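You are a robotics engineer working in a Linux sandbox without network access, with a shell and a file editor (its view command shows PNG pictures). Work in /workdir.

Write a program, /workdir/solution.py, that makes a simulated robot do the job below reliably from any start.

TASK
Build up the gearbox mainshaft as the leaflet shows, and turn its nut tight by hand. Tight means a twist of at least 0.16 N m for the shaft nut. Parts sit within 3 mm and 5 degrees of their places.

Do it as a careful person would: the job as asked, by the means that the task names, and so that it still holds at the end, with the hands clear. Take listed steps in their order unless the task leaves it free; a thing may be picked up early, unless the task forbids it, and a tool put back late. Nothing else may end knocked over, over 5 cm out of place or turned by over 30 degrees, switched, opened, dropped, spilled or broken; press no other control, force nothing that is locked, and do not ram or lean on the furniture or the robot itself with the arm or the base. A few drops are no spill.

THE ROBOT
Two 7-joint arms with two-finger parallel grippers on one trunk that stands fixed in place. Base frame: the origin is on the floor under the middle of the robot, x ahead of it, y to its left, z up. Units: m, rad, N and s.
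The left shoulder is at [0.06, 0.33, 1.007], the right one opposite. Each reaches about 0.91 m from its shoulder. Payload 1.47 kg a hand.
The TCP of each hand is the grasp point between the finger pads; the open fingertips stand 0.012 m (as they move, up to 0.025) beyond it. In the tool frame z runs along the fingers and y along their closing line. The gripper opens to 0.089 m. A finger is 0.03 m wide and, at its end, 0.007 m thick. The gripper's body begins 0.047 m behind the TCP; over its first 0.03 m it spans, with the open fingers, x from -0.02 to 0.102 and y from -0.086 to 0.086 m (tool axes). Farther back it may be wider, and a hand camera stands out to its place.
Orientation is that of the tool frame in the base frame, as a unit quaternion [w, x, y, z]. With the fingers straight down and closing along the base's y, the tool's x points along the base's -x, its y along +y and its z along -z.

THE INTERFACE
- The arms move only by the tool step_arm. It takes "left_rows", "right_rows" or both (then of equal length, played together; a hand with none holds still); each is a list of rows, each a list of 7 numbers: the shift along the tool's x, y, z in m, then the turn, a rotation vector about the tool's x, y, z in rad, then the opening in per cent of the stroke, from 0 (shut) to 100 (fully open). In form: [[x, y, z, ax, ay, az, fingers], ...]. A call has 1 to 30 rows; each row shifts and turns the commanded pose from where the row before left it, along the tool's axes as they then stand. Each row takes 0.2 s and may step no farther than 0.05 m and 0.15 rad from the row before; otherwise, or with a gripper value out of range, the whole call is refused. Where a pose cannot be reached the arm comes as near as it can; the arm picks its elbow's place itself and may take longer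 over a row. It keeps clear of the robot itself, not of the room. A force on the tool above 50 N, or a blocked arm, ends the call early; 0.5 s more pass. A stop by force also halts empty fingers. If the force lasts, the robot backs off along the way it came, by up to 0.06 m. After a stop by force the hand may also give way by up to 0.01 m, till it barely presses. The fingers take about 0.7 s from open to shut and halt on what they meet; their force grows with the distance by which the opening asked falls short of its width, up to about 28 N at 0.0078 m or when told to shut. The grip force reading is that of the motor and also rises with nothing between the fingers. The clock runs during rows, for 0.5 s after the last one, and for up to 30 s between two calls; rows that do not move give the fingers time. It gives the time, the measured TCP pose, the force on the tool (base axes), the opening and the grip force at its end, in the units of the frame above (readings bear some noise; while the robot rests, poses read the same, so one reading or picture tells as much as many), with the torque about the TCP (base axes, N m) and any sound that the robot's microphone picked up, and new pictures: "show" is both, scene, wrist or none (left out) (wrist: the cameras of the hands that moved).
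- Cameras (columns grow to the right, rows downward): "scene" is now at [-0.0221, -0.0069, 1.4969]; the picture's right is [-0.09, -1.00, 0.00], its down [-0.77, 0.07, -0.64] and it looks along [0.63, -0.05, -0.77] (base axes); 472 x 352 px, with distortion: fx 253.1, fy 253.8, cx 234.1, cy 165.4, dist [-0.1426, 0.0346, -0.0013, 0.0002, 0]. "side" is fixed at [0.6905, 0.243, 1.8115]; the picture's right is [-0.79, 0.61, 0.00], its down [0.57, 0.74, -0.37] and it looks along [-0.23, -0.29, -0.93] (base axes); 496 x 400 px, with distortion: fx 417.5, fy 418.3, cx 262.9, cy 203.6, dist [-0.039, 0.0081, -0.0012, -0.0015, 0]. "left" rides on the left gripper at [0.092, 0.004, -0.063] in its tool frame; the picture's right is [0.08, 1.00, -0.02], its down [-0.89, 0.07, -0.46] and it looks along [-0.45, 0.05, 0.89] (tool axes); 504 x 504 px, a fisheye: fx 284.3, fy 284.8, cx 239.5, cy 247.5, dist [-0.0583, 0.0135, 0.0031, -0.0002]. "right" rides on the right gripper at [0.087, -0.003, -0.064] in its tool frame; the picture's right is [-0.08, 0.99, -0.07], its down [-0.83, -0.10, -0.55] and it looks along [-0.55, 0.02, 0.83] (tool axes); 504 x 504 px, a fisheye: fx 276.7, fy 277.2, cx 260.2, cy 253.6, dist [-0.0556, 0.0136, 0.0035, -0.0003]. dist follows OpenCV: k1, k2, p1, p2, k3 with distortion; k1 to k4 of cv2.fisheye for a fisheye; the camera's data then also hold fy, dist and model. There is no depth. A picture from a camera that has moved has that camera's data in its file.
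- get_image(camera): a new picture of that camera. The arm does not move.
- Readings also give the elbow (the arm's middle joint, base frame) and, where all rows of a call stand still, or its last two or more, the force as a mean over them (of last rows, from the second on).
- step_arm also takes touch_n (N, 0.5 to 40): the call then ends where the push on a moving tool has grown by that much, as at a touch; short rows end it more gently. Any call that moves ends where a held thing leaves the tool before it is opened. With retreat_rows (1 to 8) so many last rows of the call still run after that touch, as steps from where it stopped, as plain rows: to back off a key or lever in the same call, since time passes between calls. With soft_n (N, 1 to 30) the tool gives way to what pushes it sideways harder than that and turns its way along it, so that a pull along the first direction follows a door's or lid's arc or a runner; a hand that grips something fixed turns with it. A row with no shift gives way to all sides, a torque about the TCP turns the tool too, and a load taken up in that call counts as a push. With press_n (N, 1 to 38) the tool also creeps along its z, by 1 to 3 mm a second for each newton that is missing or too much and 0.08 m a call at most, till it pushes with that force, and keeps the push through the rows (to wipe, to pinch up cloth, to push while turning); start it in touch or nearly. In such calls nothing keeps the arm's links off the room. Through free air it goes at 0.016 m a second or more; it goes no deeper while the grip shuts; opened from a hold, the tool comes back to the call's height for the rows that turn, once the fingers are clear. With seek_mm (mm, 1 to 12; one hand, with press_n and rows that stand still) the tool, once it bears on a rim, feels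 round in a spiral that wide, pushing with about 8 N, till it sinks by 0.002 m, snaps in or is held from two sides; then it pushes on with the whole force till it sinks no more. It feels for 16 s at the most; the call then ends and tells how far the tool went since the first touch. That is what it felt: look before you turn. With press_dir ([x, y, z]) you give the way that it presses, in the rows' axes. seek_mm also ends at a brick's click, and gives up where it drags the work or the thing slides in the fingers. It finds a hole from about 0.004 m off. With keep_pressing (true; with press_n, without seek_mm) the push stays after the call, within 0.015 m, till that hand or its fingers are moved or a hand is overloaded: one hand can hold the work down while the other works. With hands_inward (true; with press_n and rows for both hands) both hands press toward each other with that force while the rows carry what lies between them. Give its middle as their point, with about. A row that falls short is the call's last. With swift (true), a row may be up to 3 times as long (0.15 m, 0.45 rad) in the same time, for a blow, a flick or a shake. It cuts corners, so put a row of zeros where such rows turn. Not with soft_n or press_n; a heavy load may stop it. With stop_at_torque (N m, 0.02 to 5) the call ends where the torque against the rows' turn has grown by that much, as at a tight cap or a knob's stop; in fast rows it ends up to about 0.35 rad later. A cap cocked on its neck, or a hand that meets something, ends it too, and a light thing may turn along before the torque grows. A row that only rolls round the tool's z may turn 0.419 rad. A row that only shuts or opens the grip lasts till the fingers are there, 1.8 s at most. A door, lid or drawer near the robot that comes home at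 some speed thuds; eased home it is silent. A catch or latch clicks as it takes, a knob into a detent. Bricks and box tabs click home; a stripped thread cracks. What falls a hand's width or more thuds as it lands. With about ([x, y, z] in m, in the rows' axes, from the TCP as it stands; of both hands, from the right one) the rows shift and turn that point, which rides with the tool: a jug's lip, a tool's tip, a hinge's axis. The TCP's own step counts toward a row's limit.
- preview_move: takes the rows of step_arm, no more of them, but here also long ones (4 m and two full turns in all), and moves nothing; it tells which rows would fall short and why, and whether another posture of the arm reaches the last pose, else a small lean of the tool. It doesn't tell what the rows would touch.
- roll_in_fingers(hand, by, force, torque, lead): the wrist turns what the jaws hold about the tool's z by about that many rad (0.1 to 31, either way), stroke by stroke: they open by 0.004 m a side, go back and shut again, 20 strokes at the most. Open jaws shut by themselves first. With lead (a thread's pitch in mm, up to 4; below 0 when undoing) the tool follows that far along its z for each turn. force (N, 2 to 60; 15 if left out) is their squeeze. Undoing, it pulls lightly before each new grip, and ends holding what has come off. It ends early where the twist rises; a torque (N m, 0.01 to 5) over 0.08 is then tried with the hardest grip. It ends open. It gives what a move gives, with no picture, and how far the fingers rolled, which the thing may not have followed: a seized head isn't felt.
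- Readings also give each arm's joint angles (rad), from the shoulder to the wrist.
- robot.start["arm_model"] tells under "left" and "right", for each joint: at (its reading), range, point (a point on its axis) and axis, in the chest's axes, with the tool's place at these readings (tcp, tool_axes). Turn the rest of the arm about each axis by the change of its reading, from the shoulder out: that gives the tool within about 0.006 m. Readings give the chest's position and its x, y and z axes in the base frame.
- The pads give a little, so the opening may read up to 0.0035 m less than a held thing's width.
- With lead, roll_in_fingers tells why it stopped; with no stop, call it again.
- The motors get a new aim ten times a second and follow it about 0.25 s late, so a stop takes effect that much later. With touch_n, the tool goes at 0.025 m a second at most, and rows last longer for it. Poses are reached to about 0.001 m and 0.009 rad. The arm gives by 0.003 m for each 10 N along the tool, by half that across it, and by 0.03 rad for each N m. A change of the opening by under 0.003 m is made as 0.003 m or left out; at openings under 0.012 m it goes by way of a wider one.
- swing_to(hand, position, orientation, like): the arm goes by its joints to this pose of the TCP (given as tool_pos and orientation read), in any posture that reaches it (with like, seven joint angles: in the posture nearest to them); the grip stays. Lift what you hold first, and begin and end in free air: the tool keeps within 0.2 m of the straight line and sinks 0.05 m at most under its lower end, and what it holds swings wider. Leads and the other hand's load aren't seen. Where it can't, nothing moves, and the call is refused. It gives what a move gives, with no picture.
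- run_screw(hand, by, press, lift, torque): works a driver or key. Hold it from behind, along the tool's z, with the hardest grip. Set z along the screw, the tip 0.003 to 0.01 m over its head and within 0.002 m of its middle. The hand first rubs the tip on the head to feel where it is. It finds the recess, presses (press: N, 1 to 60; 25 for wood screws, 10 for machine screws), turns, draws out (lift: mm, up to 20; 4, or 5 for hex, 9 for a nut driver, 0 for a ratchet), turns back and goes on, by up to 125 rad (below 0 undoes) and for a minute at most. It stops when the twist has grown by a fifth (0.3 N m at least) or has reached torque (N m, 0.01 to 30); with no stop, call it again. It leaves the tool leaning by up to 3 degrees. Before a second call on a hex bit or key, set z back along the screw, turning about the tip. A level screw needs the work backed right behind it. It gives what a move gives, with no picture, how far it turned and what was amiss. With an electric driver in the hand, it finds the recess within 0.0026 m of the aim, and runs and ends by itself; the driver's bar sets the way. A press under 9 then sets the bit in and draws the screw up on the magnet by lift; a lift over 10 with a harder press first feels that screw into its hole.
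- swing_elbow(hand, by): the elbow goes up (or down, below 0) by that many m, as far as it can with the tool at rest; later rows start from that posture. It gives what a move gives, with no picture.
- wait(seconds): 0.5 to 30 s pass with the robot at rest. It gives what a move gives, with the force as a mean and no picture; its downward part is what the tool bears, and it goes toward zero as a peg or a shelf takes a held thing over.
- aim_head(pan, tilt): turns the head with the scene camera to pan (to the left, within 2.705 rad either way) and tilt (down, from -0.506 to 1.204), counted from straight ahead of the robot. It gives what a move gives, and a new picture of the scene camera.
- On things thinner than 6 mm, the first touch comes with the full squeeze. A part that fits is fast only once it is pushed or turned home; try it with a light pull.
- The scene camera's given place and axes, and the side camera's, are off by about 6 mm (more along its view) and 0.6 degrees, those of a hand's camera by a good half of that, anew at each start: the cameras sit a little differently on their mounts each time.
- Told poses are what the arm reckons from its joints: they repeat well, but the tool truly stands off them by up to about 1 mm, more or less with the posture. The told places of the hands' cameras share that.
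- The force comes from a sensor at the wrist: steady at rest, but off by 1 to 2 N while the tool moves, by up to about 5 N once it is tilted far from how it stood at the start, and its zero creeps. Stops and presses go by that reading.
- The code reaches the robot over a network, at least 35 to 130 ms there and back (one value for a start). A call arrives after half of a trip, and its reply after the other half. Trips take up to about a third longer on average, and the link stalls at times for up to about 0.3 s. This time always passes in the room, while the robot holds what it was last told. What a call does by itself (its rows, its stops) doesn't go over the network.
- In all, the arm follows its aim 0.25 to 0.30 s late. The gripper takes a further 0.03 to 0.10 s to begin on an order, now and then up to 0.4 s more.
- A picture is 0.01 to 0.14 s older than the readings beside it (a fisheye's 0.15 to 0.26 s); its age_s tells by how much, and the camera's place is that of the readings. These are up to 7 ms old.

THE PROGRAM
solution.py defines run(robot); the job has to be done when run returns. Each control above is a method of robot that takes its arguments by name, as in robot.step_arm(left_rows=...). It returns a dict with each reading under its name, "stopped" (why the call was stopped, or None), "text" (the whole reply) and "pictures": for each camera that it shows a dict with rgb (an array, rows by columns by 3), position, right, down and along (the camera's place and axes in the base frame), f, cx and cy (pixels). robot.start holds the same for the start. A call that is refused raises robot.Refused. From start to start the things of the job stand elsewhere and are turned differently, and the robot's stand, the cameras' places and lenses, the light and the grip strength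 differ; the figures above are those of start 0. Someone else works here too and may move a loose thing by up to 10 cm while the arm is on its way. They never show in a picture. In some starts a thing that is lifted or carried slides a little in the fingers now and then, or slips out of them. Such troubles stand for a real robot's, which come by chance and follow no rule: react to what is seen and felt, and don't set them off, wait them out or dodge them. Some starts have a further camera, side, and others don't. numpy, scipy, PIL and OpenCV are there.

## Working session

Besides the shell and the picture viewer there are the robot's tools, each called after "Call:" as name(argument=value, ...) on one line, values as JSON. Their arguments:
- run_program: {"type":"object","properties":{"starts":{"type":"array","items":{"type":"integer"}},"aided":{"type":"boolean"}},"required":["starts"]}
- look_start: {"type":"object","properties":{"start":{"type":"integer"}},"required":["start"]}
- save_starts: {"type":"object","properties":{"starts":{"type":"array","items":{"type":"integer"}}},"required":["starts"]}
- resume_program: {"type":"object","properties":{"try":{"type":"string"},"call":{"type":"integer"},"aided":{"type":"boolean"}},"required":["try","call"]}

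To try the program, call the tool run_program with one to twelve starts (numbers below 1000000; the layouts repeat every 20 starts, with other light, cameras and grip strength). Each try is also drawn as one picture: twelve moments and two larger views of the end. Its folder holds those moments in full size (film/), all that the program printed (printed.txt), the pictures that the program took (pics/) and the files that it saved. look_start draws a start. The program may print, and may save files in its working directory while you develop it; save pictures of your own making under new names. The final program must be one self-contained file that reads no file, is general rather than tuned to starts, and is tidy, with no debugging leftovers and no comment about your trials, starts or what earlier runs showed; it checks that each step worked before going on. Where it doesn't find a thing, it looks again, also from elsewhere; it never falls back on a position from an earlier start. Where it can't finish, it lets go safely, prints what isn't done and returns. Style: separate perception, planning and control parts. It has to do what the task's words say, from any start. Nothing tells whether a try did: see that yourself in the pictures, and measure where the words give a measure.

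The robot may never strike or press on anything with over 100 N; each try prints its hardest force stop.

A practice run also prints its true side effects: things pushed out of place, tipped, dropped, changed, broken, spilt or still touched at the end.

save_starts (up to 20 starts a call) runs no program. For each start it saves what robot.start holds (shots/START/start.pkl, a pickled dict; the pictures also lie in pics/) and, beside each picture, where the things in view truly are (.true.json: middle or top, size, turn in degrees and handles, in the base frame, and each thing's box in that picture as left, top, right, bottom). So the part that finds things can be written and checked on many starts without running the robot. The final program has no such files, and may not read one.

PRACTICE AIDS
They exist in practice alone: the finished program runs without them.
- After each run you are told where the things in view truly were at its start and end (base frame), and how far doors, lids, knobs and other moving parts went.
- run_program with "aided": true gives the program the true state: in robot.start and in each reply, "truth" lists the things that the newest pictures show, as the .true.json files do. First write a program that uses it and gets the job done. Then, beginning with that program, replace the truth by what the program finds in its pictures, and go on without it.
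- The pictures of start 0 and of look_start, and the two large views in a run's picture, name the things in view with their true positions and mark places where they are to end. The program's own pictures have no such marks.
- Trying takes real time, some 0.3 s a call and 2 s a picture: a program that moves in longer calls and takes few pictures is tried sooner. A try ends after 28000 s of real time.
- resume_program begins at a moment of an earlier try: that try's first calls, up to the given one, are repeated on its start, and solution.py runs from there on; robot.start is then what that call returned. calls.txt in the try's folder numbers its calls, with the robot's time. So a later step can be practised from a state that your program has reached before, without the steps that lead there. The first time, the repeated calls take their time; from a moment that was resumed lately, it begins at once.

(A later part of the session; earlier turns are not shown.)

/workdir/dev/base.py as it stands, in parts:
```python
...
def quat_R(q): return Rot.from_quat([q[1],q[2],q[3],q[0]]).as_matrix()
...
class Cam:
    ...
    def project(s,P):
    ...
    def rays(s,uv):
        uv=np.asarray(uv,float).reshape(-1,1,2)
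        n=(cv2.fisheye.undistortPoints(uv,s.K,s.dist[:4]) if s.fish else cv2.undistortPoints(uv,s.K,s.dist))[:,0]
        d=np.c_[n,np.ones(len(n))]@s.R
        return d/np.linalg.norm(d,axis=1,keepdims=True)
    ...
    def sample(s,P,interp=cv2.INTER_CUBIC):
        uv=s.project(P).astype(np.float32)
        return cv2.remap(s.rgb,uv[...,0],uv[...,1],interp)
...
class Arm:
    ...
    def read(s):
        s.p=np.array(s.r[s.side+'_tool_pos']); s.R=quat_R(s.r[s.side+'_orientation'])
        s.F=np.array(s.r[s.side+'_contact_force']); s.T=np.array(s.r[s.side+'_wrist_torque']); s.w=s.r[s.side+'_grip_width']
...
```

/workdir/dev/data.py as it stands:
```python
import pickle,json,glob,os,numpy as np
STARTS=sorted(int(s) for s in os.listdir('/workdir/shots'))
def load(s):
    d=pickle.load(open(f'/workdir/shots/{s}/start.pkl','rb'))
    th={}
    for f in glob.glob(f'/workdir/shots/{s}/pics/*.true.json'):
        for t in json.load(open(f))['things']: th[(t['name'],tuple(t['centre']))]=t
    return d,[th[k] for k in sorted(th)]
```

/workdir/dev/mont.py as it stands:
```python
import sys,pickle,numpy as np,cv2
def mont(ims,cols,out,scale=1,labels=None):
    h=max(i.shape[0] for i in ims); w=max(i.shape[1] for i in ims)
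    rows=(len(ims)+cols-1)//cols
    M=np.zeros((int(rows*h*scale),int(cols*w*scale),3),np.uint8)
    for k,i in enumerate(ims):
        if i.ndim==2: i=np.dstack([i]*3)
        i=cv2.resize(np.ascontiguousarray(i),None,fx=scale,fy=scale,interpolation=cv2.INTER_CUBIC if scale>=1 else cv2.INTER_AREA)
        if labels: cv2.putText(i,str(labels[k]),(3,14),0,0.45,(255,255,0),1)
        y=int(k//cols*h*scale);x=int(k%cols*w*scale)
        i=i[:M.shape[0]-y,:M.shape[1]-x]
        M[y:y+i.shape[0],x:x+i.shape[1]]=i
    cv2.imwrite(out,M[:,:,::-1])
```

```bash
cd /workdir/dev; cat > ba.py <<'E'
from base import *
from scipy.optimize import least_squares
import itertools,time,copy
def feats(cam):
    g=cv2.cvtColor(cam.rgb,cv2.COLOR_RGB2GRAY)
    k,d=cv2.SIFT_create(1500,contrastThreshold=0.015,enable_precise_upscale=True).detectAndCompute(g,None)
    uv=np.array([p.pt for p in k]); ok=(np.hypot(uv[:,0]-cam.cx,uv[:,1]-cam.cy)<0.95*cam.fx)&(np.array([p.size for p in k])<10)
    return uv[ok],d[ok]
def fix(cam,R,x):
    c=copy.copy(cam); c.pos=cam.pos+R@x[:3]; c.R=cam.R@R@Rot.from_rotvec(x[3:6]).as_matrix().T@R.T
    if len(x)>6:
        c.fx=cam.fx*(1+x[6]);c.fy=cam.fy*(1+x[6]);c.cx=cam.cx+x[7]*1e3;c.cy=cam.cy+x[8]*1e3;c.dist=cam.dist+[x[9],0,0,0]
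        c.K=np.array([[c.fx,0,c.cx],[0,c.fy,c.cy],[0,0,1.]])
    return c
def calib(views,free=(0,1,3,4)):
    F=[feats(c) for c,R in views]; M=[]
    for i,j in itertools.combinations(range(len(views)),2):
        (ci,Ri),(cj,Rj)=views[i],views[j]
        if np.linalg.norm(ci.pos-cj.pos)<0.02: continue
        m=[(a.queryIdx,a.trainIdx) for a,b in cv2.BFMatcher().knnMatch(F[i][1],F[j][1],k=2) if a.distance<0.75*b.distance]
        for a,b in m:
            u,v=F[i][0][a],F[j][0][b]
            if np.linalg.norm(u-v)<3: continue
            M.append((i,j,*u,*v))
    M=np.array(M); I,J=M[:,0].astype(int),M[:,1].astype(int);U,V=M[:,2:4].copy(),M[:,4:].copy()
    P=np.array([c.pos for c,R in views]);RR=np.array([R for c,R in views]); c0,R0=views[0]
    RR=np.array([c.R.T@c0.R@R0 for c,R in views])
    def res(x):
        c=fix(c0,R0,x); C=P+RR@x[:3]
        u=np.einsum('nij,nj->ni',RR[I],c.rays(U)@R0);v=np.einsum('nij,nj->ni',RR[J],c.rays(V)@R0);b=C[J]-C[I]
        n1=np.cross(b,u);n2=np.cross(b,v)
        return 280*(n1*v).sum(1)/np.sqrt((n1**2).sum(1)+(n2**2).sum(1))
    out=[]
    for nf in free:
        x=np.zeros(10);sig=np.array([.004]*3+[.006]*3+[0.02,0.003,0.003,0.02]);sig[6+nf:]=1e-7
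        ok=abs(res(x))<20
        for fs in(2,0.7,0.3):
            r=least_squares(lambda y:np.r_[res(y*sig)[ok],0.3*y],x/sig,loss='cauchy',f_scale=fs,diff_step=None);x=r.x*sig
        e=res(x);inl=abs(e)<1
        print(len(M),inl.sum(),round(e[inl].std(),3),x*1e3); out.append(x)
    return out
if __name__=='__main__':
    np.set_printoptions(precision=2,suppress=True,linewidth=150)
    L=pickle.load(open('../runs/006_start0/log.pkl','rb'))
    for side in('right','left'):
        V=[(Cam(l[1]),l[3]) for l in L if l[4]==side and l[0]=='shaft']
        W=[(Cam(l[1]),l[3]) for l in L if l[4]==side and l[0].endswith(('hi','mid','up'))]
        x=calib(V+W);np.save(f'cal0_{side}.npy',x)
E
python3 ba.py
```

```text
17989 7915 0.406 [ 5.87 -1.72 -7.26  3.9  -1.48 -2.7   0.    0.    0.    0.  ]
17989 7912 0.405 [ 6.46 -1.63 -8.09  4.3  -1.46 -2.51  2.85  0.    0.   -0.  ]
17989 7903 0.403 [ 6.29 -1.45 -8.07  1.49 -2.91 -4.45  2.48  1.04  0.42 -0.  ]
17989 7906 0.403 [ 6.48 -1.44 -8.34  1.02 -3.81 -4.72  4.07  1.21  0.57 -1.45]
15537 5184 0.462 [ 1.95  2.95 -5.36  1.05  2.16 -0.13  0.    0.    0.    0.  ]
15537 5191 0.46 [ 3.41  2.8  -7.39  0.68  0.76  0.43  6.55  0.   -0.   -0.  ]
15537 5189 0.46 [ 3.79  2.86 -7.5  -0.63  2.96 -0.34  7.31  0.53 -0.79  0.  ]
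15537 5195 0.46 [ 3.78  2.85 -7.44 -0.55  3.47 -0.3   6.88  0.51 -0.92  0.51]
```

```bash
cd /workdir/dev; cat > viz.py <<'E'
from base import *
from mont import *
def reach(w):
    a=0.035465-(0.0889-w)/2
    return 0.012+np.sqrt(0.055**2-a*a)-0.042039
def crop(cam,P,half,scale,pts=(),gamma=0.6):
    uv=np.round(cam.project(P)).astype(int); hx,hy=(half,half) if np.isscalar(half) else half
    im=cv2.getRectSubPix(cam.rgb,(2*hx+1,2*hy+1),(float(uv[0]),float(uv[1])))
    im=(255*(im/255.)**gamma).astype(np.uint8)
    im=cv2.resize(im,None,fx=scale,fy=scale,interpolation=cv2.INTER_CUBIC)
    for Q,col in pts:
        Q=np.asarray(Q)
        q=((cam.project(Q) if Q.shape[-1]==3 else Q).reshape(-1,2)-uv+[hx,hy]+0.5)*scale-0.5
        for a in q: cv2.circle(im,(int(round(a[0])),int(round(a[1]))),1,col,-1)
    return np.ascontiguousarray(im[::-1,::-1])
def circ(c,r,z,n=40):
    a=np.arange(n)*2*np.pi/n
    return np.c_[c[0]+r*np.cos(a),c[1]+r*np.sin(a),np.full(n,c[2]+z)]
E
cat > t5.py <<'E'
from viz import *
from ba import fix
L=pickle.load(open('../runs/006_start0/log.pkl','rb'))
ims=[]
for side in('right','left'):
    X=np.load(f'cal0_{side}.npy')
    for l in [l for l in L if l[4]==side and l[0] in('large gear hi','small bearing mid','synchro hub hi','small gear mid')]:
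        for sg in(1,-1):
            w=l[5];r=reach(w);t=np.linspace(0,1,15)
            Q=np.r_[np.c_[0.015-0.03*t,0*t+sg*w/2,r+0*t],np.c_[0.015+0*t,0*t+sg*w/2,r-0.035*t],np.c_[-0.015+0*t,0*t+sg*w/2,r-0.035*t],np.c_[0.015+0*t,sg*(w/2+0.007*t),r+0*t][::3]]
            Q=l[2]+Q@l[3].T
            cs=[fix(Cam(l[1]),l[3],x) for x in X]
            ims.append(crop(cs[0],Q.mean(0),(35,55),7,[(Q,(255,0,0)),(cs[1].project(Q),(0,255,0))],0.5))
mont(ims,4,'a.png')
E
python3 t5.py
```

```text
(no output)
```

View /workdir/dev/a.png

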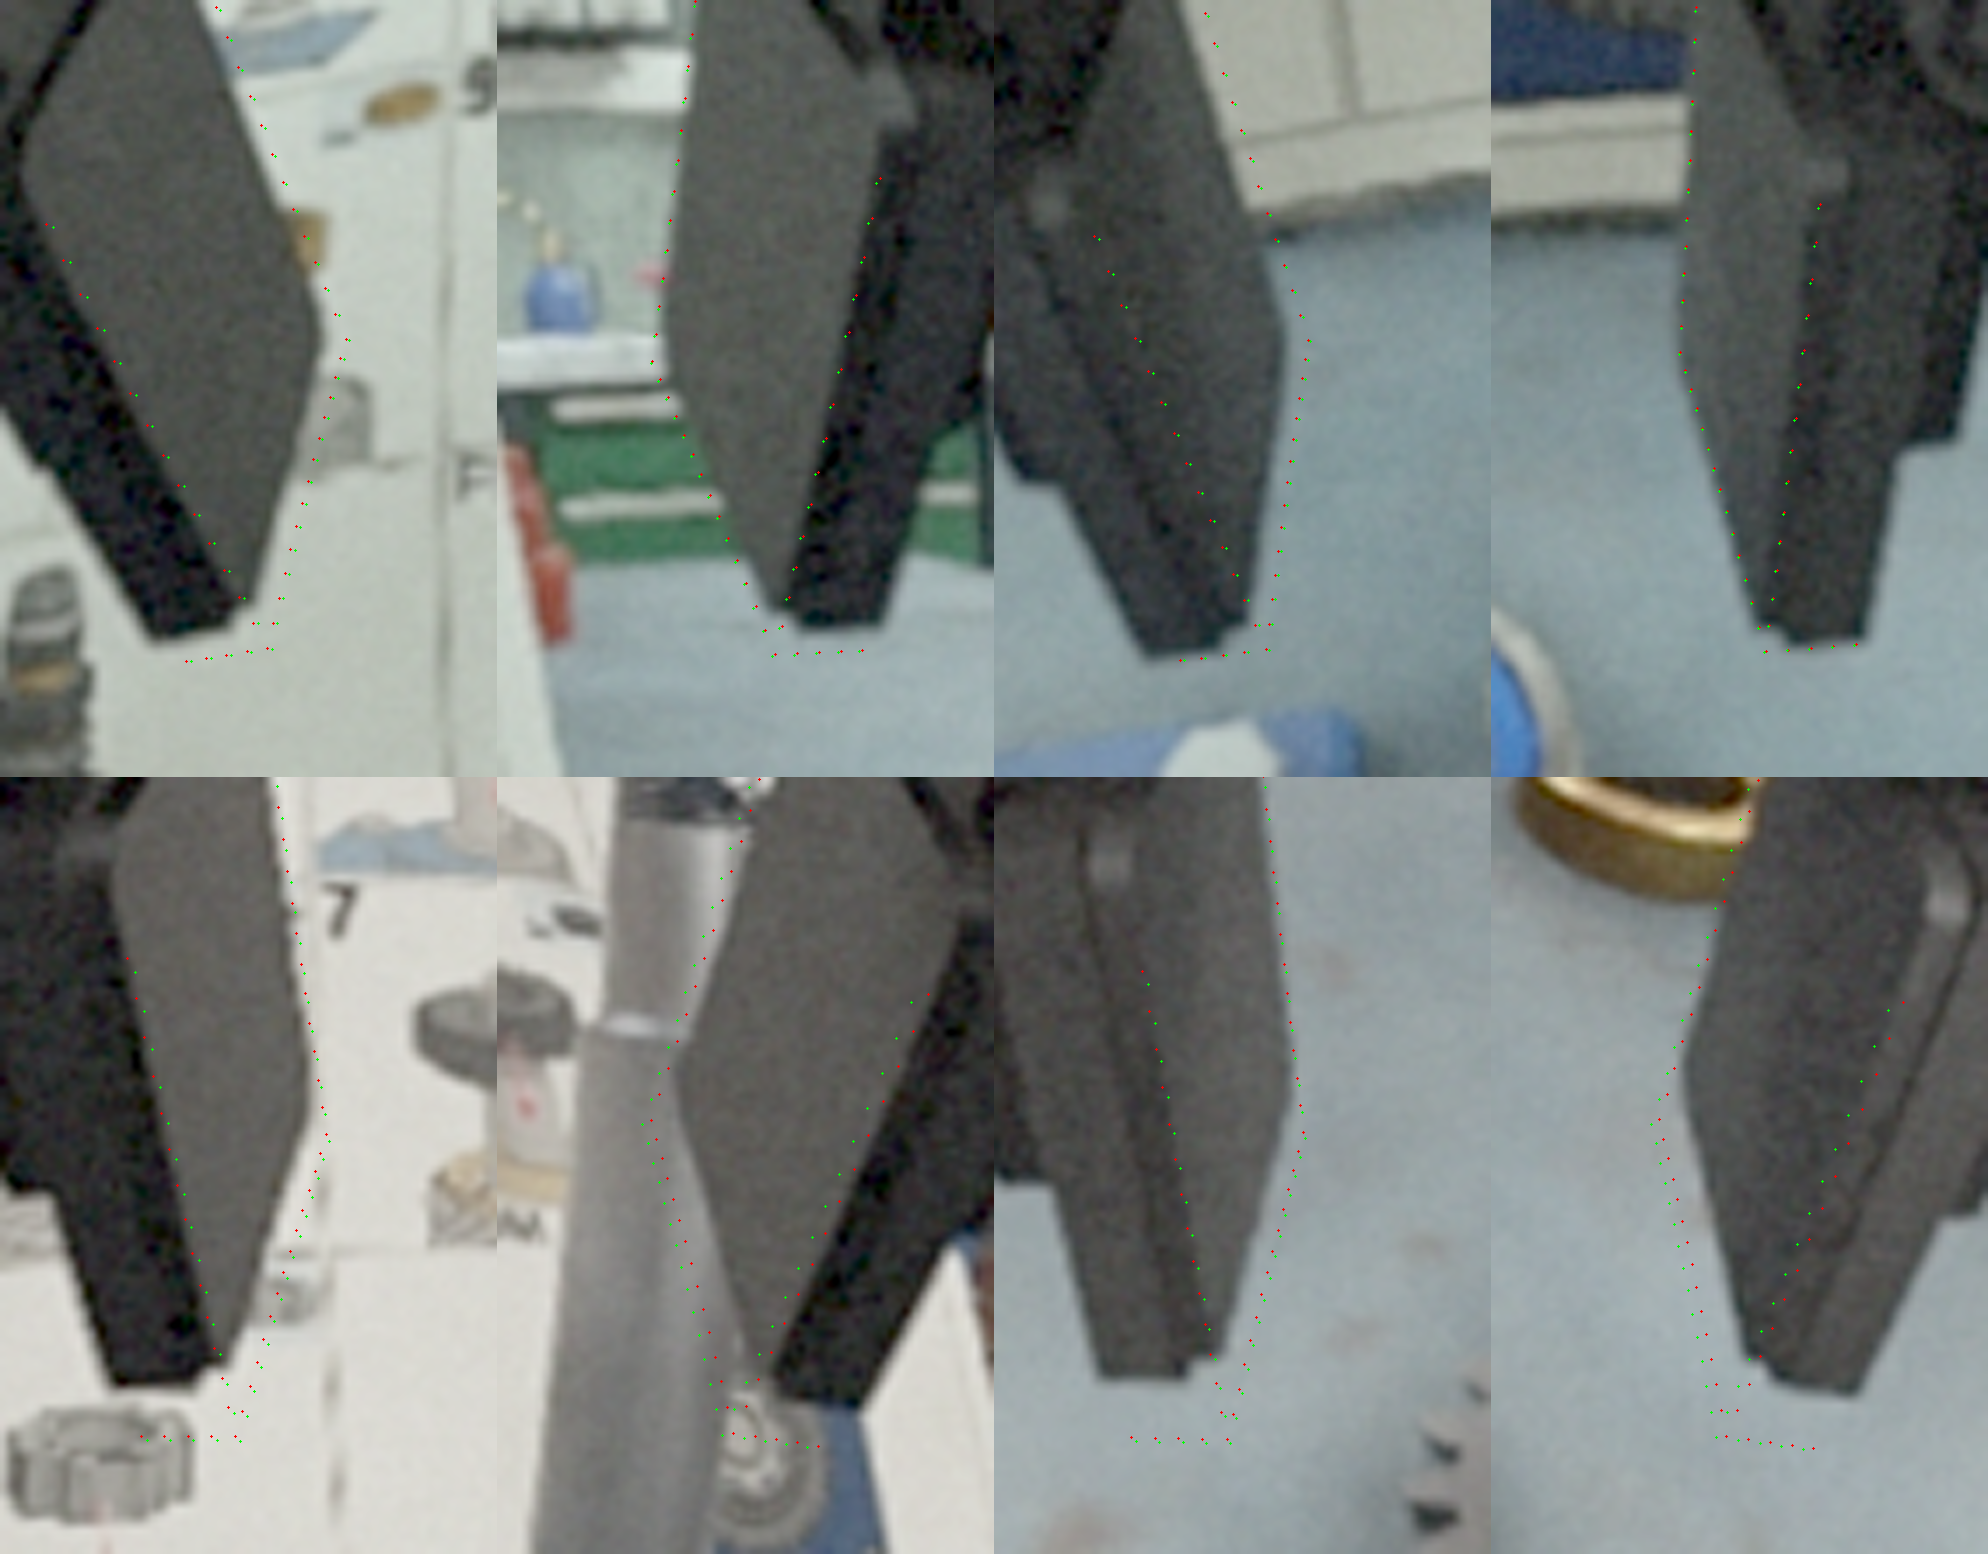

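```bash
cd /workdir/dev; cat > ef.py <<'E'
from viz import *
import copy
def edge_map(rgb):
    g=cv2.resize(np.log(rgb.astype(np.float32)+25),None,fx=2,fy=2,interpolation=cv2.INTER_CUBIC)
    g=cv2.GaussianBlur(g,(0,0),1.2)
    gx,gy=cv2.Sobel(g,-1,1,0,scale=0.25),cv2.Sobel(g,-1,0,1,scale=0.25)
    a,b=(gx*gx-gy*gy).mean(2),2*(gx*gy).mean(2)
    power=np.hypot(a,b); ang=0.5*np.arctan2(b,a)
    v,u=np.indices(power.shape,dtype=np.float32); du,dv=np.cos(ang),np.sin(ang)
    crest=(power>=cv2.remap(power,u+du,v+dv,1))&(power>cv2.remap(power,u-du,v-dv,1))
    w=crest/(power+0.025**2)
    return np.dstack([a*w,b*w])
def emap(cam,s):
    d=cam.__dict__.setdefault('maps',{})
    if 0 not in d: d[0]=edge_map(cam.rgb)
    if s not in d: d[s]=cv2.GaussianBlur(d[0],(0,0),2*s)*(2*s*2.507)
    return d[s]
def normals(cam,P,T):
    t=cam.project(P+1e-4*T)-cam.project(P); a=2*np.arctan2(t[:,1],t[:,0])
    return -np.c_[np.cos(a),np.sin(a)]
def support(cam,P,N,s):
    uv=(cam.project(P)*2+0.5).astype(np.float32)
    if uv.ndim==2: uv=uv[None]
    return np.minimum((cv2.remap(emap(cam,s),uv,None,1)*N).sum(-1),1)
def search(score,x,sig,sched=(3,3,2,2,1.3,1.3,.7,.7,.7,.7),n=300,seed=0):
    rng=np.random.default_rng(seed); C=np.diag(sig).astype(float);x=np.array(x,float)
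    for s in sched:
        X=x+rng.standard_normal((n,len(x)))@C.T
        e=X[np.argsort(score(X,s))[-n//8:]]
        C=np.linalg.cholesky((e-x).T@(e-x)/len(e)+np.diag(np.square(sig))*1e-5); x=e.mean(0)
    return x,score(x[None],sched[-1])[0]
def seg(a,b,n):
    a,b=np.array(a,float),np.array(b,float)
    return np.c_[np.linspace(a,b,n),np.tile((b-a)/np.linalg.norm(b-a),(n,1))]
def fingers(w,q):
    r=reach(w);h=w/2
    out=[]
    for s in(1,-1):
        out+=[seg((-q[0],s*(h+q[2]),r-0.032),(-q[0],s*(h+q[2]),r-0.004),14),
              seg((-0.011,s*(h+q[2]),r-q[1]),(0.012,s*(h+q[2]),r-q[1]),14),
              seg((0.015,s*(h+0.003),r),(0.015,s*(h+0.006),r),8),
              seg((0.015,s*(h+q[3]),r-0.001),(0.015,s*(h+q[3]),r-0.010),8)]
    o=np.vstack(out);return o[:,:3],o[:,3:]
Q0=np.array([0.0135,0.0015,0.0,0.007])
def cal(cam,p,R,w,q=Q0):
    P,T=fingers(w,q);P=p+P@R.T;N=normals(cam,P,T@R.T)
    sc=lambda X,s:support(cam,P-(X@cam.R)[:,None],N,s).mean(1)
    x,v=search(sc,np.zeros(3),[.003,.003,.006],n=1500)
    return x,v,P-x@cam.R
E
cat > t6.py <<'E'
from ef import *
from data import *
import time
np.set_printoptions(precision=2,suppress=True,linewidth=150)
D=[];ims=[];X=[]
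for s in STARTS:
    d,T=load(s)
    for side in('left','right'):
        c=Cam(d['pictures'][side]);p=np.array(d[side+'_tool_pos']);R=quat_R(d[side+'_orientation']);w=d[side+'_grip_width']
        t=time.time();x,v,P=cal(c,p,R,w);X.append([*x*1e3,v,*((c.pos-p)@R*1e3),*((c.pos+x@c.R-p)@R*1e3)]);D.append((c,p,R,w,x))
        c.maps={0.7:c.maps[0.7],0:0}
        ims.append((v,crop(c,P.mean(0),(150,60),2,[(P,(255,0,0))])))
X=np.array(X);print(time.time()-t);print(X[np.argsort(X[:,3])][::6]);print(X.mean(0),X.std(0),X.min(0),X.max(0),sep='\n')
mont([i for v,i in sorted(ims,key=lambda a:a[0])[:9]],3,'a.png')
# mean edge picture on the plane x=0.015 and on the pad planes
acc=[]
for c,p,R,w,x in D:
    c=copy.copy(c);c.pos=c.pos+x@c.R
    Y,Z=np.meshgrid(np.arange(-0.075,0.075,0.0001),np.arange(-0.055,0.02,0.0001))
    acc.append(c.sample(p+np.stack([0*Y+0.015,-Y,Z],-1)@R.T))
im=(255*(np.mean(acc,0)/255)**0.6).astype(np.uint8)
for k in range(50,1500,100): cv2.line(im,(k,0),(k,20),(255,0,0))
cv2.imwrite('b.png',im[:,:,::-1])
E
python3 t6.py
```

```text
0.1914196014404297
[[  2.11   3.39  -2.87   0.56  89.3   -4.   -66.4   87.47  -2.17 -70.58]
 [ -2.87  -1.45   3.96   0.63  89.5    2.24 -67.7   88.94  -0.83 -63.66]
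 [ -2.29  -2.12   1.89   0.65  92.4    1.9  -68.3   92.91  -0.3  -65.44]
 [  1.27  -1.09  -1.01   0.66  90.5    5.5  -65.1   92.01   6.7  -65.38]
 [  1.51  -3.05   1.18   0.67  93.76  -1.72 -68.38  95.78  -0.55 -65.64]
 [  3.16  -2.26  -3.52   0.68  87.3   -4.5  -67.5   90.9   -1.23 -69.45]
 [ -1.36   2.49   1.06   0.68  91.    -0.33 -62.8   88.25  -1.53 -63.21]
 [  0.54   0.95   3.9    0.7   88.59   4.28 -66.6   85.93   4.83 -63.6 ]
 [  2.68  -2.89  -3.83   0.71  92.2   -2.7  -69.    96.67  -0.19 -70.98]
 [  1.94  -1.18   1.19   0.72  93.5    2.2  -65.4   93.95   4.24 -63.92]
 [  1.13   0.32  -1.01   0.73  87.6   -1.52 -67.1   87.92  -0.42 -68.13]
 [  1.02   4.17  -2.54   0.74  91.08   4.99 -65.19  89.16   6.03 -69.67]
 [ -1.9   -0.78  -5.48   0.75  92.49   3.98 -66.6   95.71   2.26 -71.18]
 [ -0.24   0.01  -3.5    0.79  96.87   3.01 -68.69  98.9    2.55 -71.51]]
[  0.29  -0.17  -0.45   0.69  89.61   0.54 -65.65  90.01   0.79 -65.94]
[2.13 2.13 3.28 0.05 3.19 3.49 2.02 3.89 4.23 3.64]
[ -3.99  -5.59  -8.6    0.56  83.69  -5.9  -69.2   81.01  -9.3  -73.79]
[  7.37   4.39  11.33   0.79  96.87   6.09 -62.    98.9   10.92 -58.11]
```

View /workdir/dev/b.png

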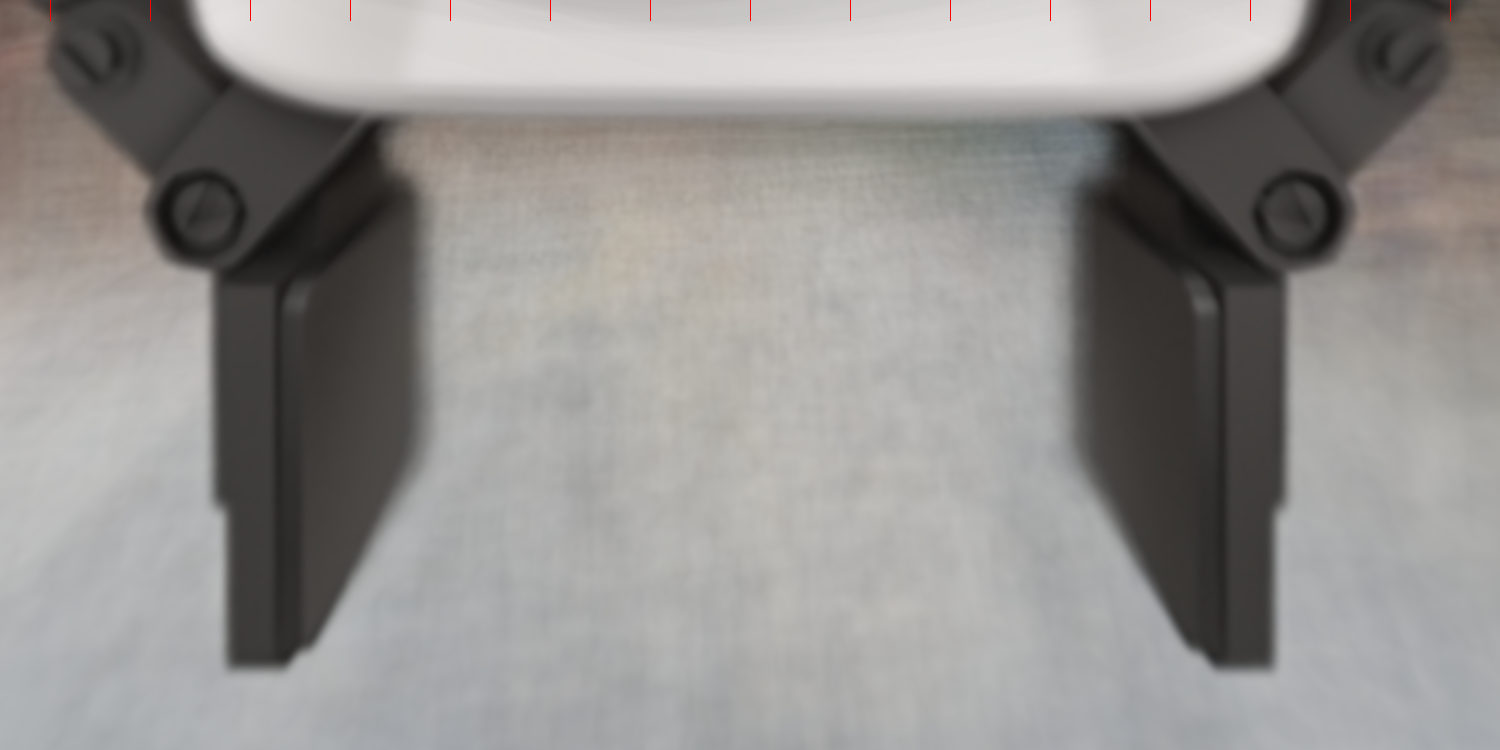

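```bash
cd /workdir/dev; cat > t7.py <<'E'
from ef import *
from data import *
np.set_printoptions(precision=2,suppress=True,linewidth=150)
def fingers2(w,q):
    r=reach(w);h=w/2
    out=[seg((q[6],-0.028,q[7]),(q[6],0.028,q[7]),24)]
    for s in(1,-1):
        out+=[seg((-q[0],s*(h+q[2]),r-0.032),(-q[0],s*(h+q[2]),r-0.004),14),
              seg((-0.011,s*(h+q[2]),r-q[1]),(0.012,s*(h+q[2]),r-q[1]),14),
              seg((0.015,s*(h+0.003),r-q[4]),(0.015,s*(h+0.0065),r-q[4]),8),
              seg((0.015,s*(h+q[3]),r-0.001),(0.015,s*(h+q[3]),r-0.014),10),
              seg((q[8],s*(h+q[5]),r-0.016),(q[8],s*(h+q[5]),r-0.033),10)]
    o=np.vstack(out);return o[:,:3],o[:,3:]
q=np.array([0.0135,0.0015,0.0,0.0075,0,0.0125,0.025,-0.047,0.0095])
def moved(P,X,R,c):
    # P tool frame; X: shift (camera axes), turn about fingers (tool axes)
    return P+np.cross(X[:,None,3:],P[None])-(X[:,:3]@c.R@R)[:,None]
D=[]
for s in STARTS:
    d,T=load(s)
    for side in('left','right'):
        c=Cam(d['pictures'][side]);p=np.array(d[side+'_tool_pos']);R=quat_R(d[side+'_orientation']);w=d[side+'_grip_width']
        x,v,P=cal(c,p,R,w);D.append([c,p,R,w,np.r_[x,0,0,0]]);c.maps={0.7:c.maps[0.7],0:0}
def sc(d,q,X):
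    c,p,R,w,x=d;P,T=fingers2(w,q);N=normals(c,p+P@R.T,T@R.T)
    return support(c,p+moved(P,X,R,c)@R.T,N,0.7).mean(1)
for it in range(4):
    def total(Q,s):
        PT=[fingers2(0.0889,q) for q in Q];P=np.array([a for a,b in PT]);t=0
        for c,p,R,w,x in D:
            N=normals(c,p+P[0]@R.T,PT[0][1]@R.T)
            t=t+support(c,p+(P+np.cross(x[3:],P)-x[:3]@c.R@R)@R.T,N,0.7).mean(1)
        return t/len(D)
    q,v=search(total,q,np.array([.0005,.0005,.0002,.0002,.0002,.0005,.002,.0007,.001])/(1+it*0.5),[.7]*12,n=200)
    for d in D:
        d[4],_=search(lambda X,s:sc(d,q,X)-0.003*((X[:,3:]/0.004)**2).sum(1),d[4],[.0002,.0002,.0004,.003,.003,.003],[.7]*8)
    X=np.array([d[4] for d in D])*1e3
    print(q*1e3,v,X.mean(0),X.std(0),X[:2],sep='\n')
E
python3 t7.py
```

```text
[ 13.67   0.88   0.12   7.93   0.14  12.46  22.9  -45.6   10.33]
0.7208809062379289
[ 0.29 -0.23 -0.38 -0.12 -2.68 -0.14]
[2.13 2.16 3.31 3.18 4.61 2.95]
[[ 2.99 -1.65 -2.31 -0.46  2.91  0.31]
 [-2.22 -0.92 -8.96 -6.56 -2.62  2.49]]
[ 13.63   0.75   0.1    7.86   0.15  13.03  22.92 -45.59   9.5 ]
0.8489050459140701
[ 0.29 -0.21 -0.28 -0.13 -3.64 -0.08]
[2.13 2.16 3.31 3.08 4.69 3.04]
[[ 3.03 -1.64 -2.25 -0.87  2.03 -0.32]
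 [-2.26 -0.89 -8.87 -4.96 -3.13  4.13]]
[ 13.81   0.61   0.14   7.83   0.14  13.39  22.95 -45.59   8.92]
0.8498775342901126
[ 0.29 -0.19 -0.21 -0.16 -4.18 -0.1 ]
[2.13 2.16 3.32 3.09 4.64 3.1 ]
[[ 3.03 -1.6  -2.2  -0.92  2.25  0.1 ]
 [-2.28 -0.87 -8.8  -4.76 -3.19  4.33]]
[ 13.94   0.48   0.18   7.79   0.15  13.45  22.92 -45.56   8.76]
0.8505171361755895
[ 0.3  -0.17 -0.13 -0.11 -4.57 -0.09]
[2.13 2.16 3.32 3.1  4.62 3.18]
[[ 3.02 -1.57 -2.11 -0.68  1.51  0.28]
 [-2.28 -0.85 -8.72 -4.87 -3.48  4.13]]
```

```bash
cd /workdir/dev; sed -i 's/^q=np.array(.*/q=np.array([13.6,0.9,0.1,7.8,0.15,13.2,22.9,-45.6,9.2])*1e-3/; s/^for it in range(4):/for it in range(6):/' t7.py; cat >> t7.py <<'E'
    for d in D: d[4][3:]-=X.mean(0)[3:]*1e-3
E
python3 t7.py | tail -12
```

```text
[ 14.1    0.27   0.22   7.71   0.1   13.4   23.03 -45.33   8.79]
0.8516517934805163
[ 0.29 -0.18  0.08 -0.12 -1.86 -0.08]
[2.13 2.16 3.31 3.12 4.61 3.21]
[[ 3.04 -1.56 -1.89 -1.3   3.72 -0.86]
 [-2.27 -0.87 -8.52 -5.59 -0.72  3.44]]
[ 14.11   0.21   0.2    7.67   0.06  13.52  23.07 -45.26   8.57]
0.8517774515492361
[ 0.29 -0.18  0.19 -0.11 -1.84 -0.07]
[2.13 2.15 3.31 3.18 4.58 3.2 ]
[[ 3.02 -1.56 -1.79 -1.36  3.85 -0.8 ]
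 [-2.26 -0.87 -8.4  -5.69 -0.51  3.13]]
```

```bash
cd /workdir/dev; python3 - <<'E'
s=open('ef.py').read()
a=s.index('def fingers');b=s.index('def cal(')
s=s[:a]+'''def fingers(w,q):
    r=reach(w);h=w/2
    out=[]
    for s in(1,-1):
        out+=[seg((-0.0136,s*h,r-0.032),(-0.0136,s*h,r-0.004),14),
              seg((-0.011,s*h,r-0.001),(0.012,s*h,r-0.001),14),
              seg((0.015,s*(h+0.003),r),(0.015,s*(h+0.0065),r),12),
              seg((0.015,s*(h+0.0078),r-0.001),(0.015,s*(h+0.0078),r-0.014),10),
              seg((0.0095,s*(h+0.013),r-0.016),(0.0095,s*(h+0.013),r-0.033),10)]
    o=np.vstack(out);return o[:,:3],o[:,3:]
Q0=None
'''+s[b:]+'''
def mounts(d):
    out={}
    for side in('left','right'):
        c=Cam(d['pictures'][side]);p=np.array(d[side+'_tool_pos']);R=quat_R(d[side+'_orientation'])
        out[side]=((c.pos-p)@R,c.R@R,cal(c,p,R,0.0889)[0])
    return out
def mk(pic,m):
    c=Cam(pic);R=c.R.T@m[1];p=c.pos-R@m[0];c.pos=c.pos+m[2]@c.R;c.tp=p;c.tR=R;return c
'''
open('ef.py','w').write(s)
E
cat > t8.py <<'E'
from ef import *
from data import *
np.set_printoptions(precision=2,suppress=True,linewidth=150)
d,T=load(0);M=mounts(d);print([m[2]*1e3 for m in M.values()])
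L=pickle.load(open('../runs/006_start0/log.pkl','rb'))
for l in L[::3]:
    c=mk(l[1],M[l[4]]);x,v,P=cal(c,c.tp,c.tR,l[5]);print(l[0],l[4],l[5],x*1e3,round(v,2),(c.tp-l[2])*1e3)
E
python3 t8.py
```

```text
[array([ 2.99, -1.66, -2.21]), array([-2.21, -0.94, -8.67])]
shaft right 0.0889 [ 0.06 -0.43  0.19] 0.71 [-0.48 -0.17 -0.17]
shaft right 0.0889 [ 0.02 -0.1   0.04] 0.71 [ 0.59 -0.08  0.24]
shaft right 0.0889 [ 0.   -0.09 -0.47] 0.67 [-0.05 -0.47 -0.27]
large gear open right 0.0889 [-0.02 -0.11 -0.18] 0.71 [-0.27 -0.59 -0.08]
medium gear hi right 0.0749 [ 0.04 -0.29 -0.03] 0.67 [-0.18 -0.5  -0.48]
medium gear shut right 0.0542 [ 0.07  0.06 -1.68] 0.62 [-0.17 -0.54 -0.4 ]
small bearing mid right 0.0597 [ 0.02 -0.03 -0.47] 0.75 [-0.36  0.3   0.16]
small bearing up right 0.0398 [-0.14 -0.27 -2.87] 0.55 [-0.48 -0.08  0.15]
synchro ring open right 0.0698 [-0.04 -0.19 -0.1 ] 0.68 [-0.27 -0.41  0.16]
synchro ring hi right 0.0694 [ 0.05 -0.03  0.19] 0.72 [-0.13 -0.1   0.01]
synchro ring shut right 0.0491 [ 0.08  0.06 -2.12] 0.65 [-0.02 -0.33 -0.06]
shaft left 0.0889 [-0.05  0.03  0.05] 0.81 [ 0.54 -0.07 -0.24]
shaft left 0.0889 [-0.04 -0.05 -0.09] 0.89 [ 0.29  0.18 -0.21]
large bearing hi left 0.0698 [-0.09 -0.02  0.24] 0.73 [ 0.42 -0.41  0.17]
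large bearing shut left 0.0491 [-0.1   0.14 -0.4 ] 0.57 [ 0.28 -0.09  0.12]
synchro hub mid left 0.0757 [-0.09 -0.18  0.01] 0.8 [ 0.08 -0.08 -0.14]
synchro hub up left 0.055 [-0.01 -0.26 -0.73] 0.53 [ 0.01 -0.63  0.36]
bronze spacer open left 0.0542 [-0.2   0.26  0.37] 0.78 [ 0.45 -0.36 -0.06]
small gear hi left 0.064 [-0.04  0.09  0.15] 0.85 [ 0.3  -0.08  0.29]
small gear shut left 0.0437 [ 0.21 -0.14 -1.6 ] 0.53 [ 0.07 -0.11  0.22]
shaft nut mid left 0.0538 [-0.27  0.28  1.07] 0.8 [ 0.05 -0.1  -0.2 ]
shaft nut up left 0.0335 [ 0.54 -0.94 -4.24] 0.6 [ 0.22 -0.07 -0.24]
```

```bash
cd /workdir/dev; cat > pm.py <<'E'
from ef import *
K={'large bearing':dict(bore=12,cyl=[(25.,0,14.4)],rings=[15.5,21.5]),
'large gear':dict(bore=12,cyl=[(38,0,13.5),(23,13.5,21.5),(17,21.5,25.3)]),
'synchro hub':dict(bore=12,cyl=[(17,0,4),(28,4,7.5),(25,7.5,16.5),(28,16.5,20),(17,20,23.85)]),
'medium gear':dict(bore=12,cyl=[(17,0,4),(23,4,8),(27.8,8,21.45)]),
'synchro ring':dict(bore=17.7,cyl=[(25.2,0,4),(23.5,4,7.95)]),
'bronze spacer':dict(bore=12,cyl=[(16.9,0,11.65)]),
'small gear':dict(bore=9.3,cyl=[(22.5,0,13.55)]),
'small bearing':dict(bore=9.3,cyl=[(20.3,0,11.65)],rings=[12.5,17]),
'shaft nut':dict(bore=9,cyl=[(17,0,12.6)])}
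def vis(k,P,eye):
    t=np.geomspace(0.0004,0.08,30)
    d=eye-P;d/=np.linalg.norm(d,axis=1,keepdims=True)
    Q=(P[:,None]+d[:,None]*t[:,None])*1e3;r=np.hypot(Q[...,0],Q[...,1]);z=Q[...,2]
    h=np.zeros(r.shape,bool)
    for R,a,b in k['cyl']: h|=(r<R-0.1)&(r>k['bore']+0.1)&(z>a+.01)&(z<b-.01)
    return ~h.any(1)
def outline(k,eye,n=48):
    C=[(R,z) for R,a,b in k['cyl'] for z in(a,b)]+[(r,k['cyl'][-1][2]) for r in [k['bore']]+k.get('rings',[])]+[(k['bore'],0)]
    a=np.arange(n)*2*np.pi/n
    P=np.vstack([np.c_[r*np.cos(a),r*np.sin(a),z+0*a] for r,z in C])*1e-3;T=np.tile(np.c_[-np.sin(a),np.cos(a),0*a],(len(C),1))
    v=vis(k,P,eye);return P[v],T[v]
E
cat > t9.py <<'E'
from pm import *
from data import *
np.set_printoptions(precision=2,suppress=True,linewidth=150)
d,T=load(0);M=mounts(d)
L=pickle.load(open('../runs/006_start0/log.pkl','rb'))
ims=[];seen=set()
for i,l in enumerate(L):
    if not l[0].endswith(' hi'): continue
    n=l[0][:-3];k=K[n];cs=[mk(x[1],M[l[4]]) for x in L[i:i+3]]
    t=min([t for t in T if t['name']==n],key=lambda t:np.linalg.norm(t['centre']-l[2]));c0=np.r_[t['centre'][:2],0.7412]
    O=[outline(k,c.pos-c0) for c in cs];N=[normals(c,c0+P,T_) for c,(P,T_) in zip(cs,O)]
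    f=lambda X,s:sum(support(c,c0+X[:,None]+0.99*P,n_,s).mean(1) for c,(P,_),n_ in zip(cs,O,N))/3
    x,v=search(f,np.zeros(3),[.001]*3);print(n,x*1e3,v)
    if n in seen: continue
    seen.add(n)
    for c,(P,_) in list(zip(cs,O))[:2]:
        h=int(max(r for r,a,b in k['cyl'])*1.15e-3*c.fx/np.linalg.norm(c.pos-c0-[0,0,.01]))+3
        ims.append(crop(c,c0+[0,0,k['cyl'][-1][2]*0.5e-3],(h,int(h*0.85)),400/(2*h+1),[(c0+x+0.99*P,(255,0,0))]))
mont(ims,5,'a.png')
E
python3 t9.py
```

```text
large gear [-2.11 -1.37 -1.44] 0.22884936278710824
medium gear [-3.02 -0.53 -0.46] 0.28421975128525845
small bearing [-0.32 -1.12 -1.78] 0.44754749856806275
synchro ring [ 0.45 -1.33 -3.31] 0.3596339521227796
synchro ring [-2.77 -0.9  -1.19] 0.43868073628754506
large bearing [ 1.93 -0.58 -0.81] 0.49423875718320404
synchro hub [ 1.31 -0.37 -0.69] 0.3963733836131927
bronze spacer [-0.87  2.3   0.23] 0.5041835648285894
small gear [-1.05  0.66 -0.62] 0.2795042035760719
shaft nut [-2.88  0.97  0.8 ] 0.39115957363821746
```

View /workdir/dev/a.png

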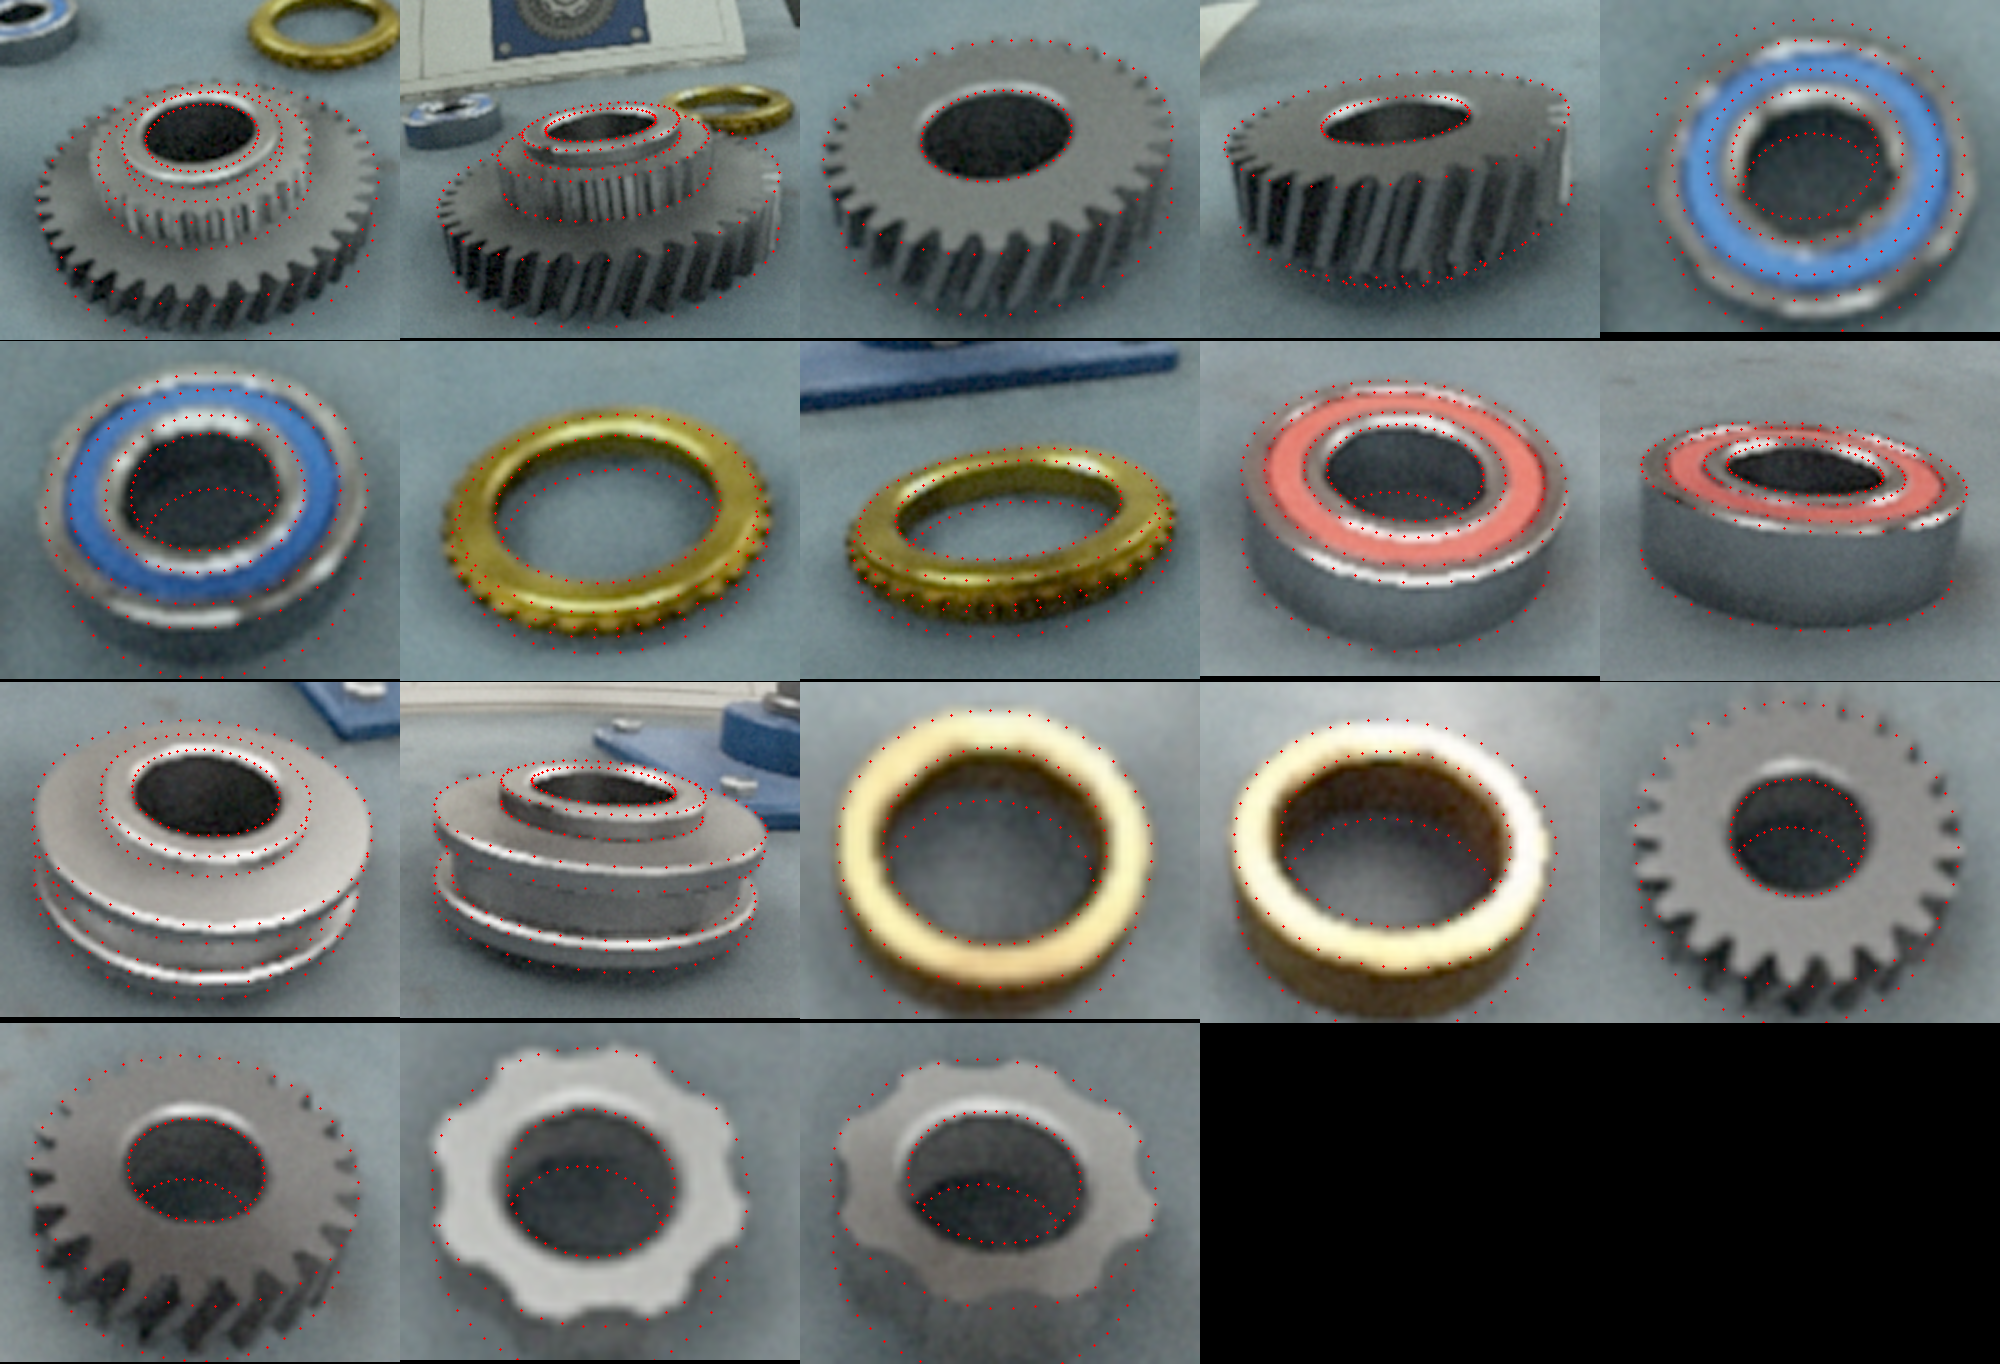

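```bash
cd /workdir/dev; cat >> pm.py <<'E'
SH=dict(bore=-1,cyl=[(27,8,24),(15,24,28),(11,28,117),(8.6,120,144),(8,144,155),(7,155,156)])
def sides(k,eye,step=2e-3):
    e=np.array([-eye[1],eye[0],0])/np.hypot(*eye[:2]);P=[]
    for R,a,b in k['cyl']:
        for z in np.arange(a*1e-3+step/2,b*1e-3,step): P+=[e*R*1e-3+[0,0,z],-e*R*1e-3+[0,0,z]]
    P=np.array(P);P=P[vis(k,P,eye)];return P,np.tile([0,0,1.],(len(P),1))
E
cat > t10.py <<'E'
from pm import *
from data import *
np.set_printoptions(precision=2,suppress=True,linewidth=150)
d,T=load(0);M=mounts(d)
L=pickle.load(open('../runs/006_start0/log.pkl','rb'))
ims=[]
for side in('right','left'):
    cs=[mk(l[1],M[side]) for l in L if l[0]=='shaft' and l[4]==side]
    c0=np.array([0.618,-0.116,0.7412])
    O=[[np.vstack(z) for z in zip(outline(SH,c.pos-c0,24),sides(SH,c.pos-c0))] for c in cs];N=[normals(c,c0+P,T_) for c,(P,T_) in zip(cs,O)]
    for sel in(slice(0,4),slice(4,7),slice(0,7)):
        f=lambda X,s:sum(support(c,c0+X[:,None,:3]+(1+X[:,None,3:])*P,n_,s).mean(1) for c,(P,_),n_ in list(zip(cs,O,N))[sel])
        x,v=search(f,np.zeros(4),[.002,.002,.001,.005]);print(side,(c0+x[:3])*1e3,x[3],v)
    for i in(0,5):
        ims.append(crop(cs[i],c0+[0,0,0.09],(50,110),4.5,[(c0+x[:3]+(1+x[3])*O[i][0],(255,0,0))]))
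mont(ims,4,'a.png')
E
python3 t10.py
```

```text
right [ 613.24 -117.46  735.1 ] 0.05914419679194508 2.0006344421470983
right [ 613.71 -117.57  736.75] 0.05149845073763858 1.2536307676713534
right [ 613.39 -117.57  735.8 ] 0.05818913715150504 3.220558323281311
left [ 614.42 -116.88  732.8 ] 0.06679797572441869 2.1553775900619225
left [ 613.79 -116.88  741.11] 0.031174602084492416 1.128776028677564
left [ 613.6  -117.    736.99] 0.0540628073848775 3.0237345060296414
```

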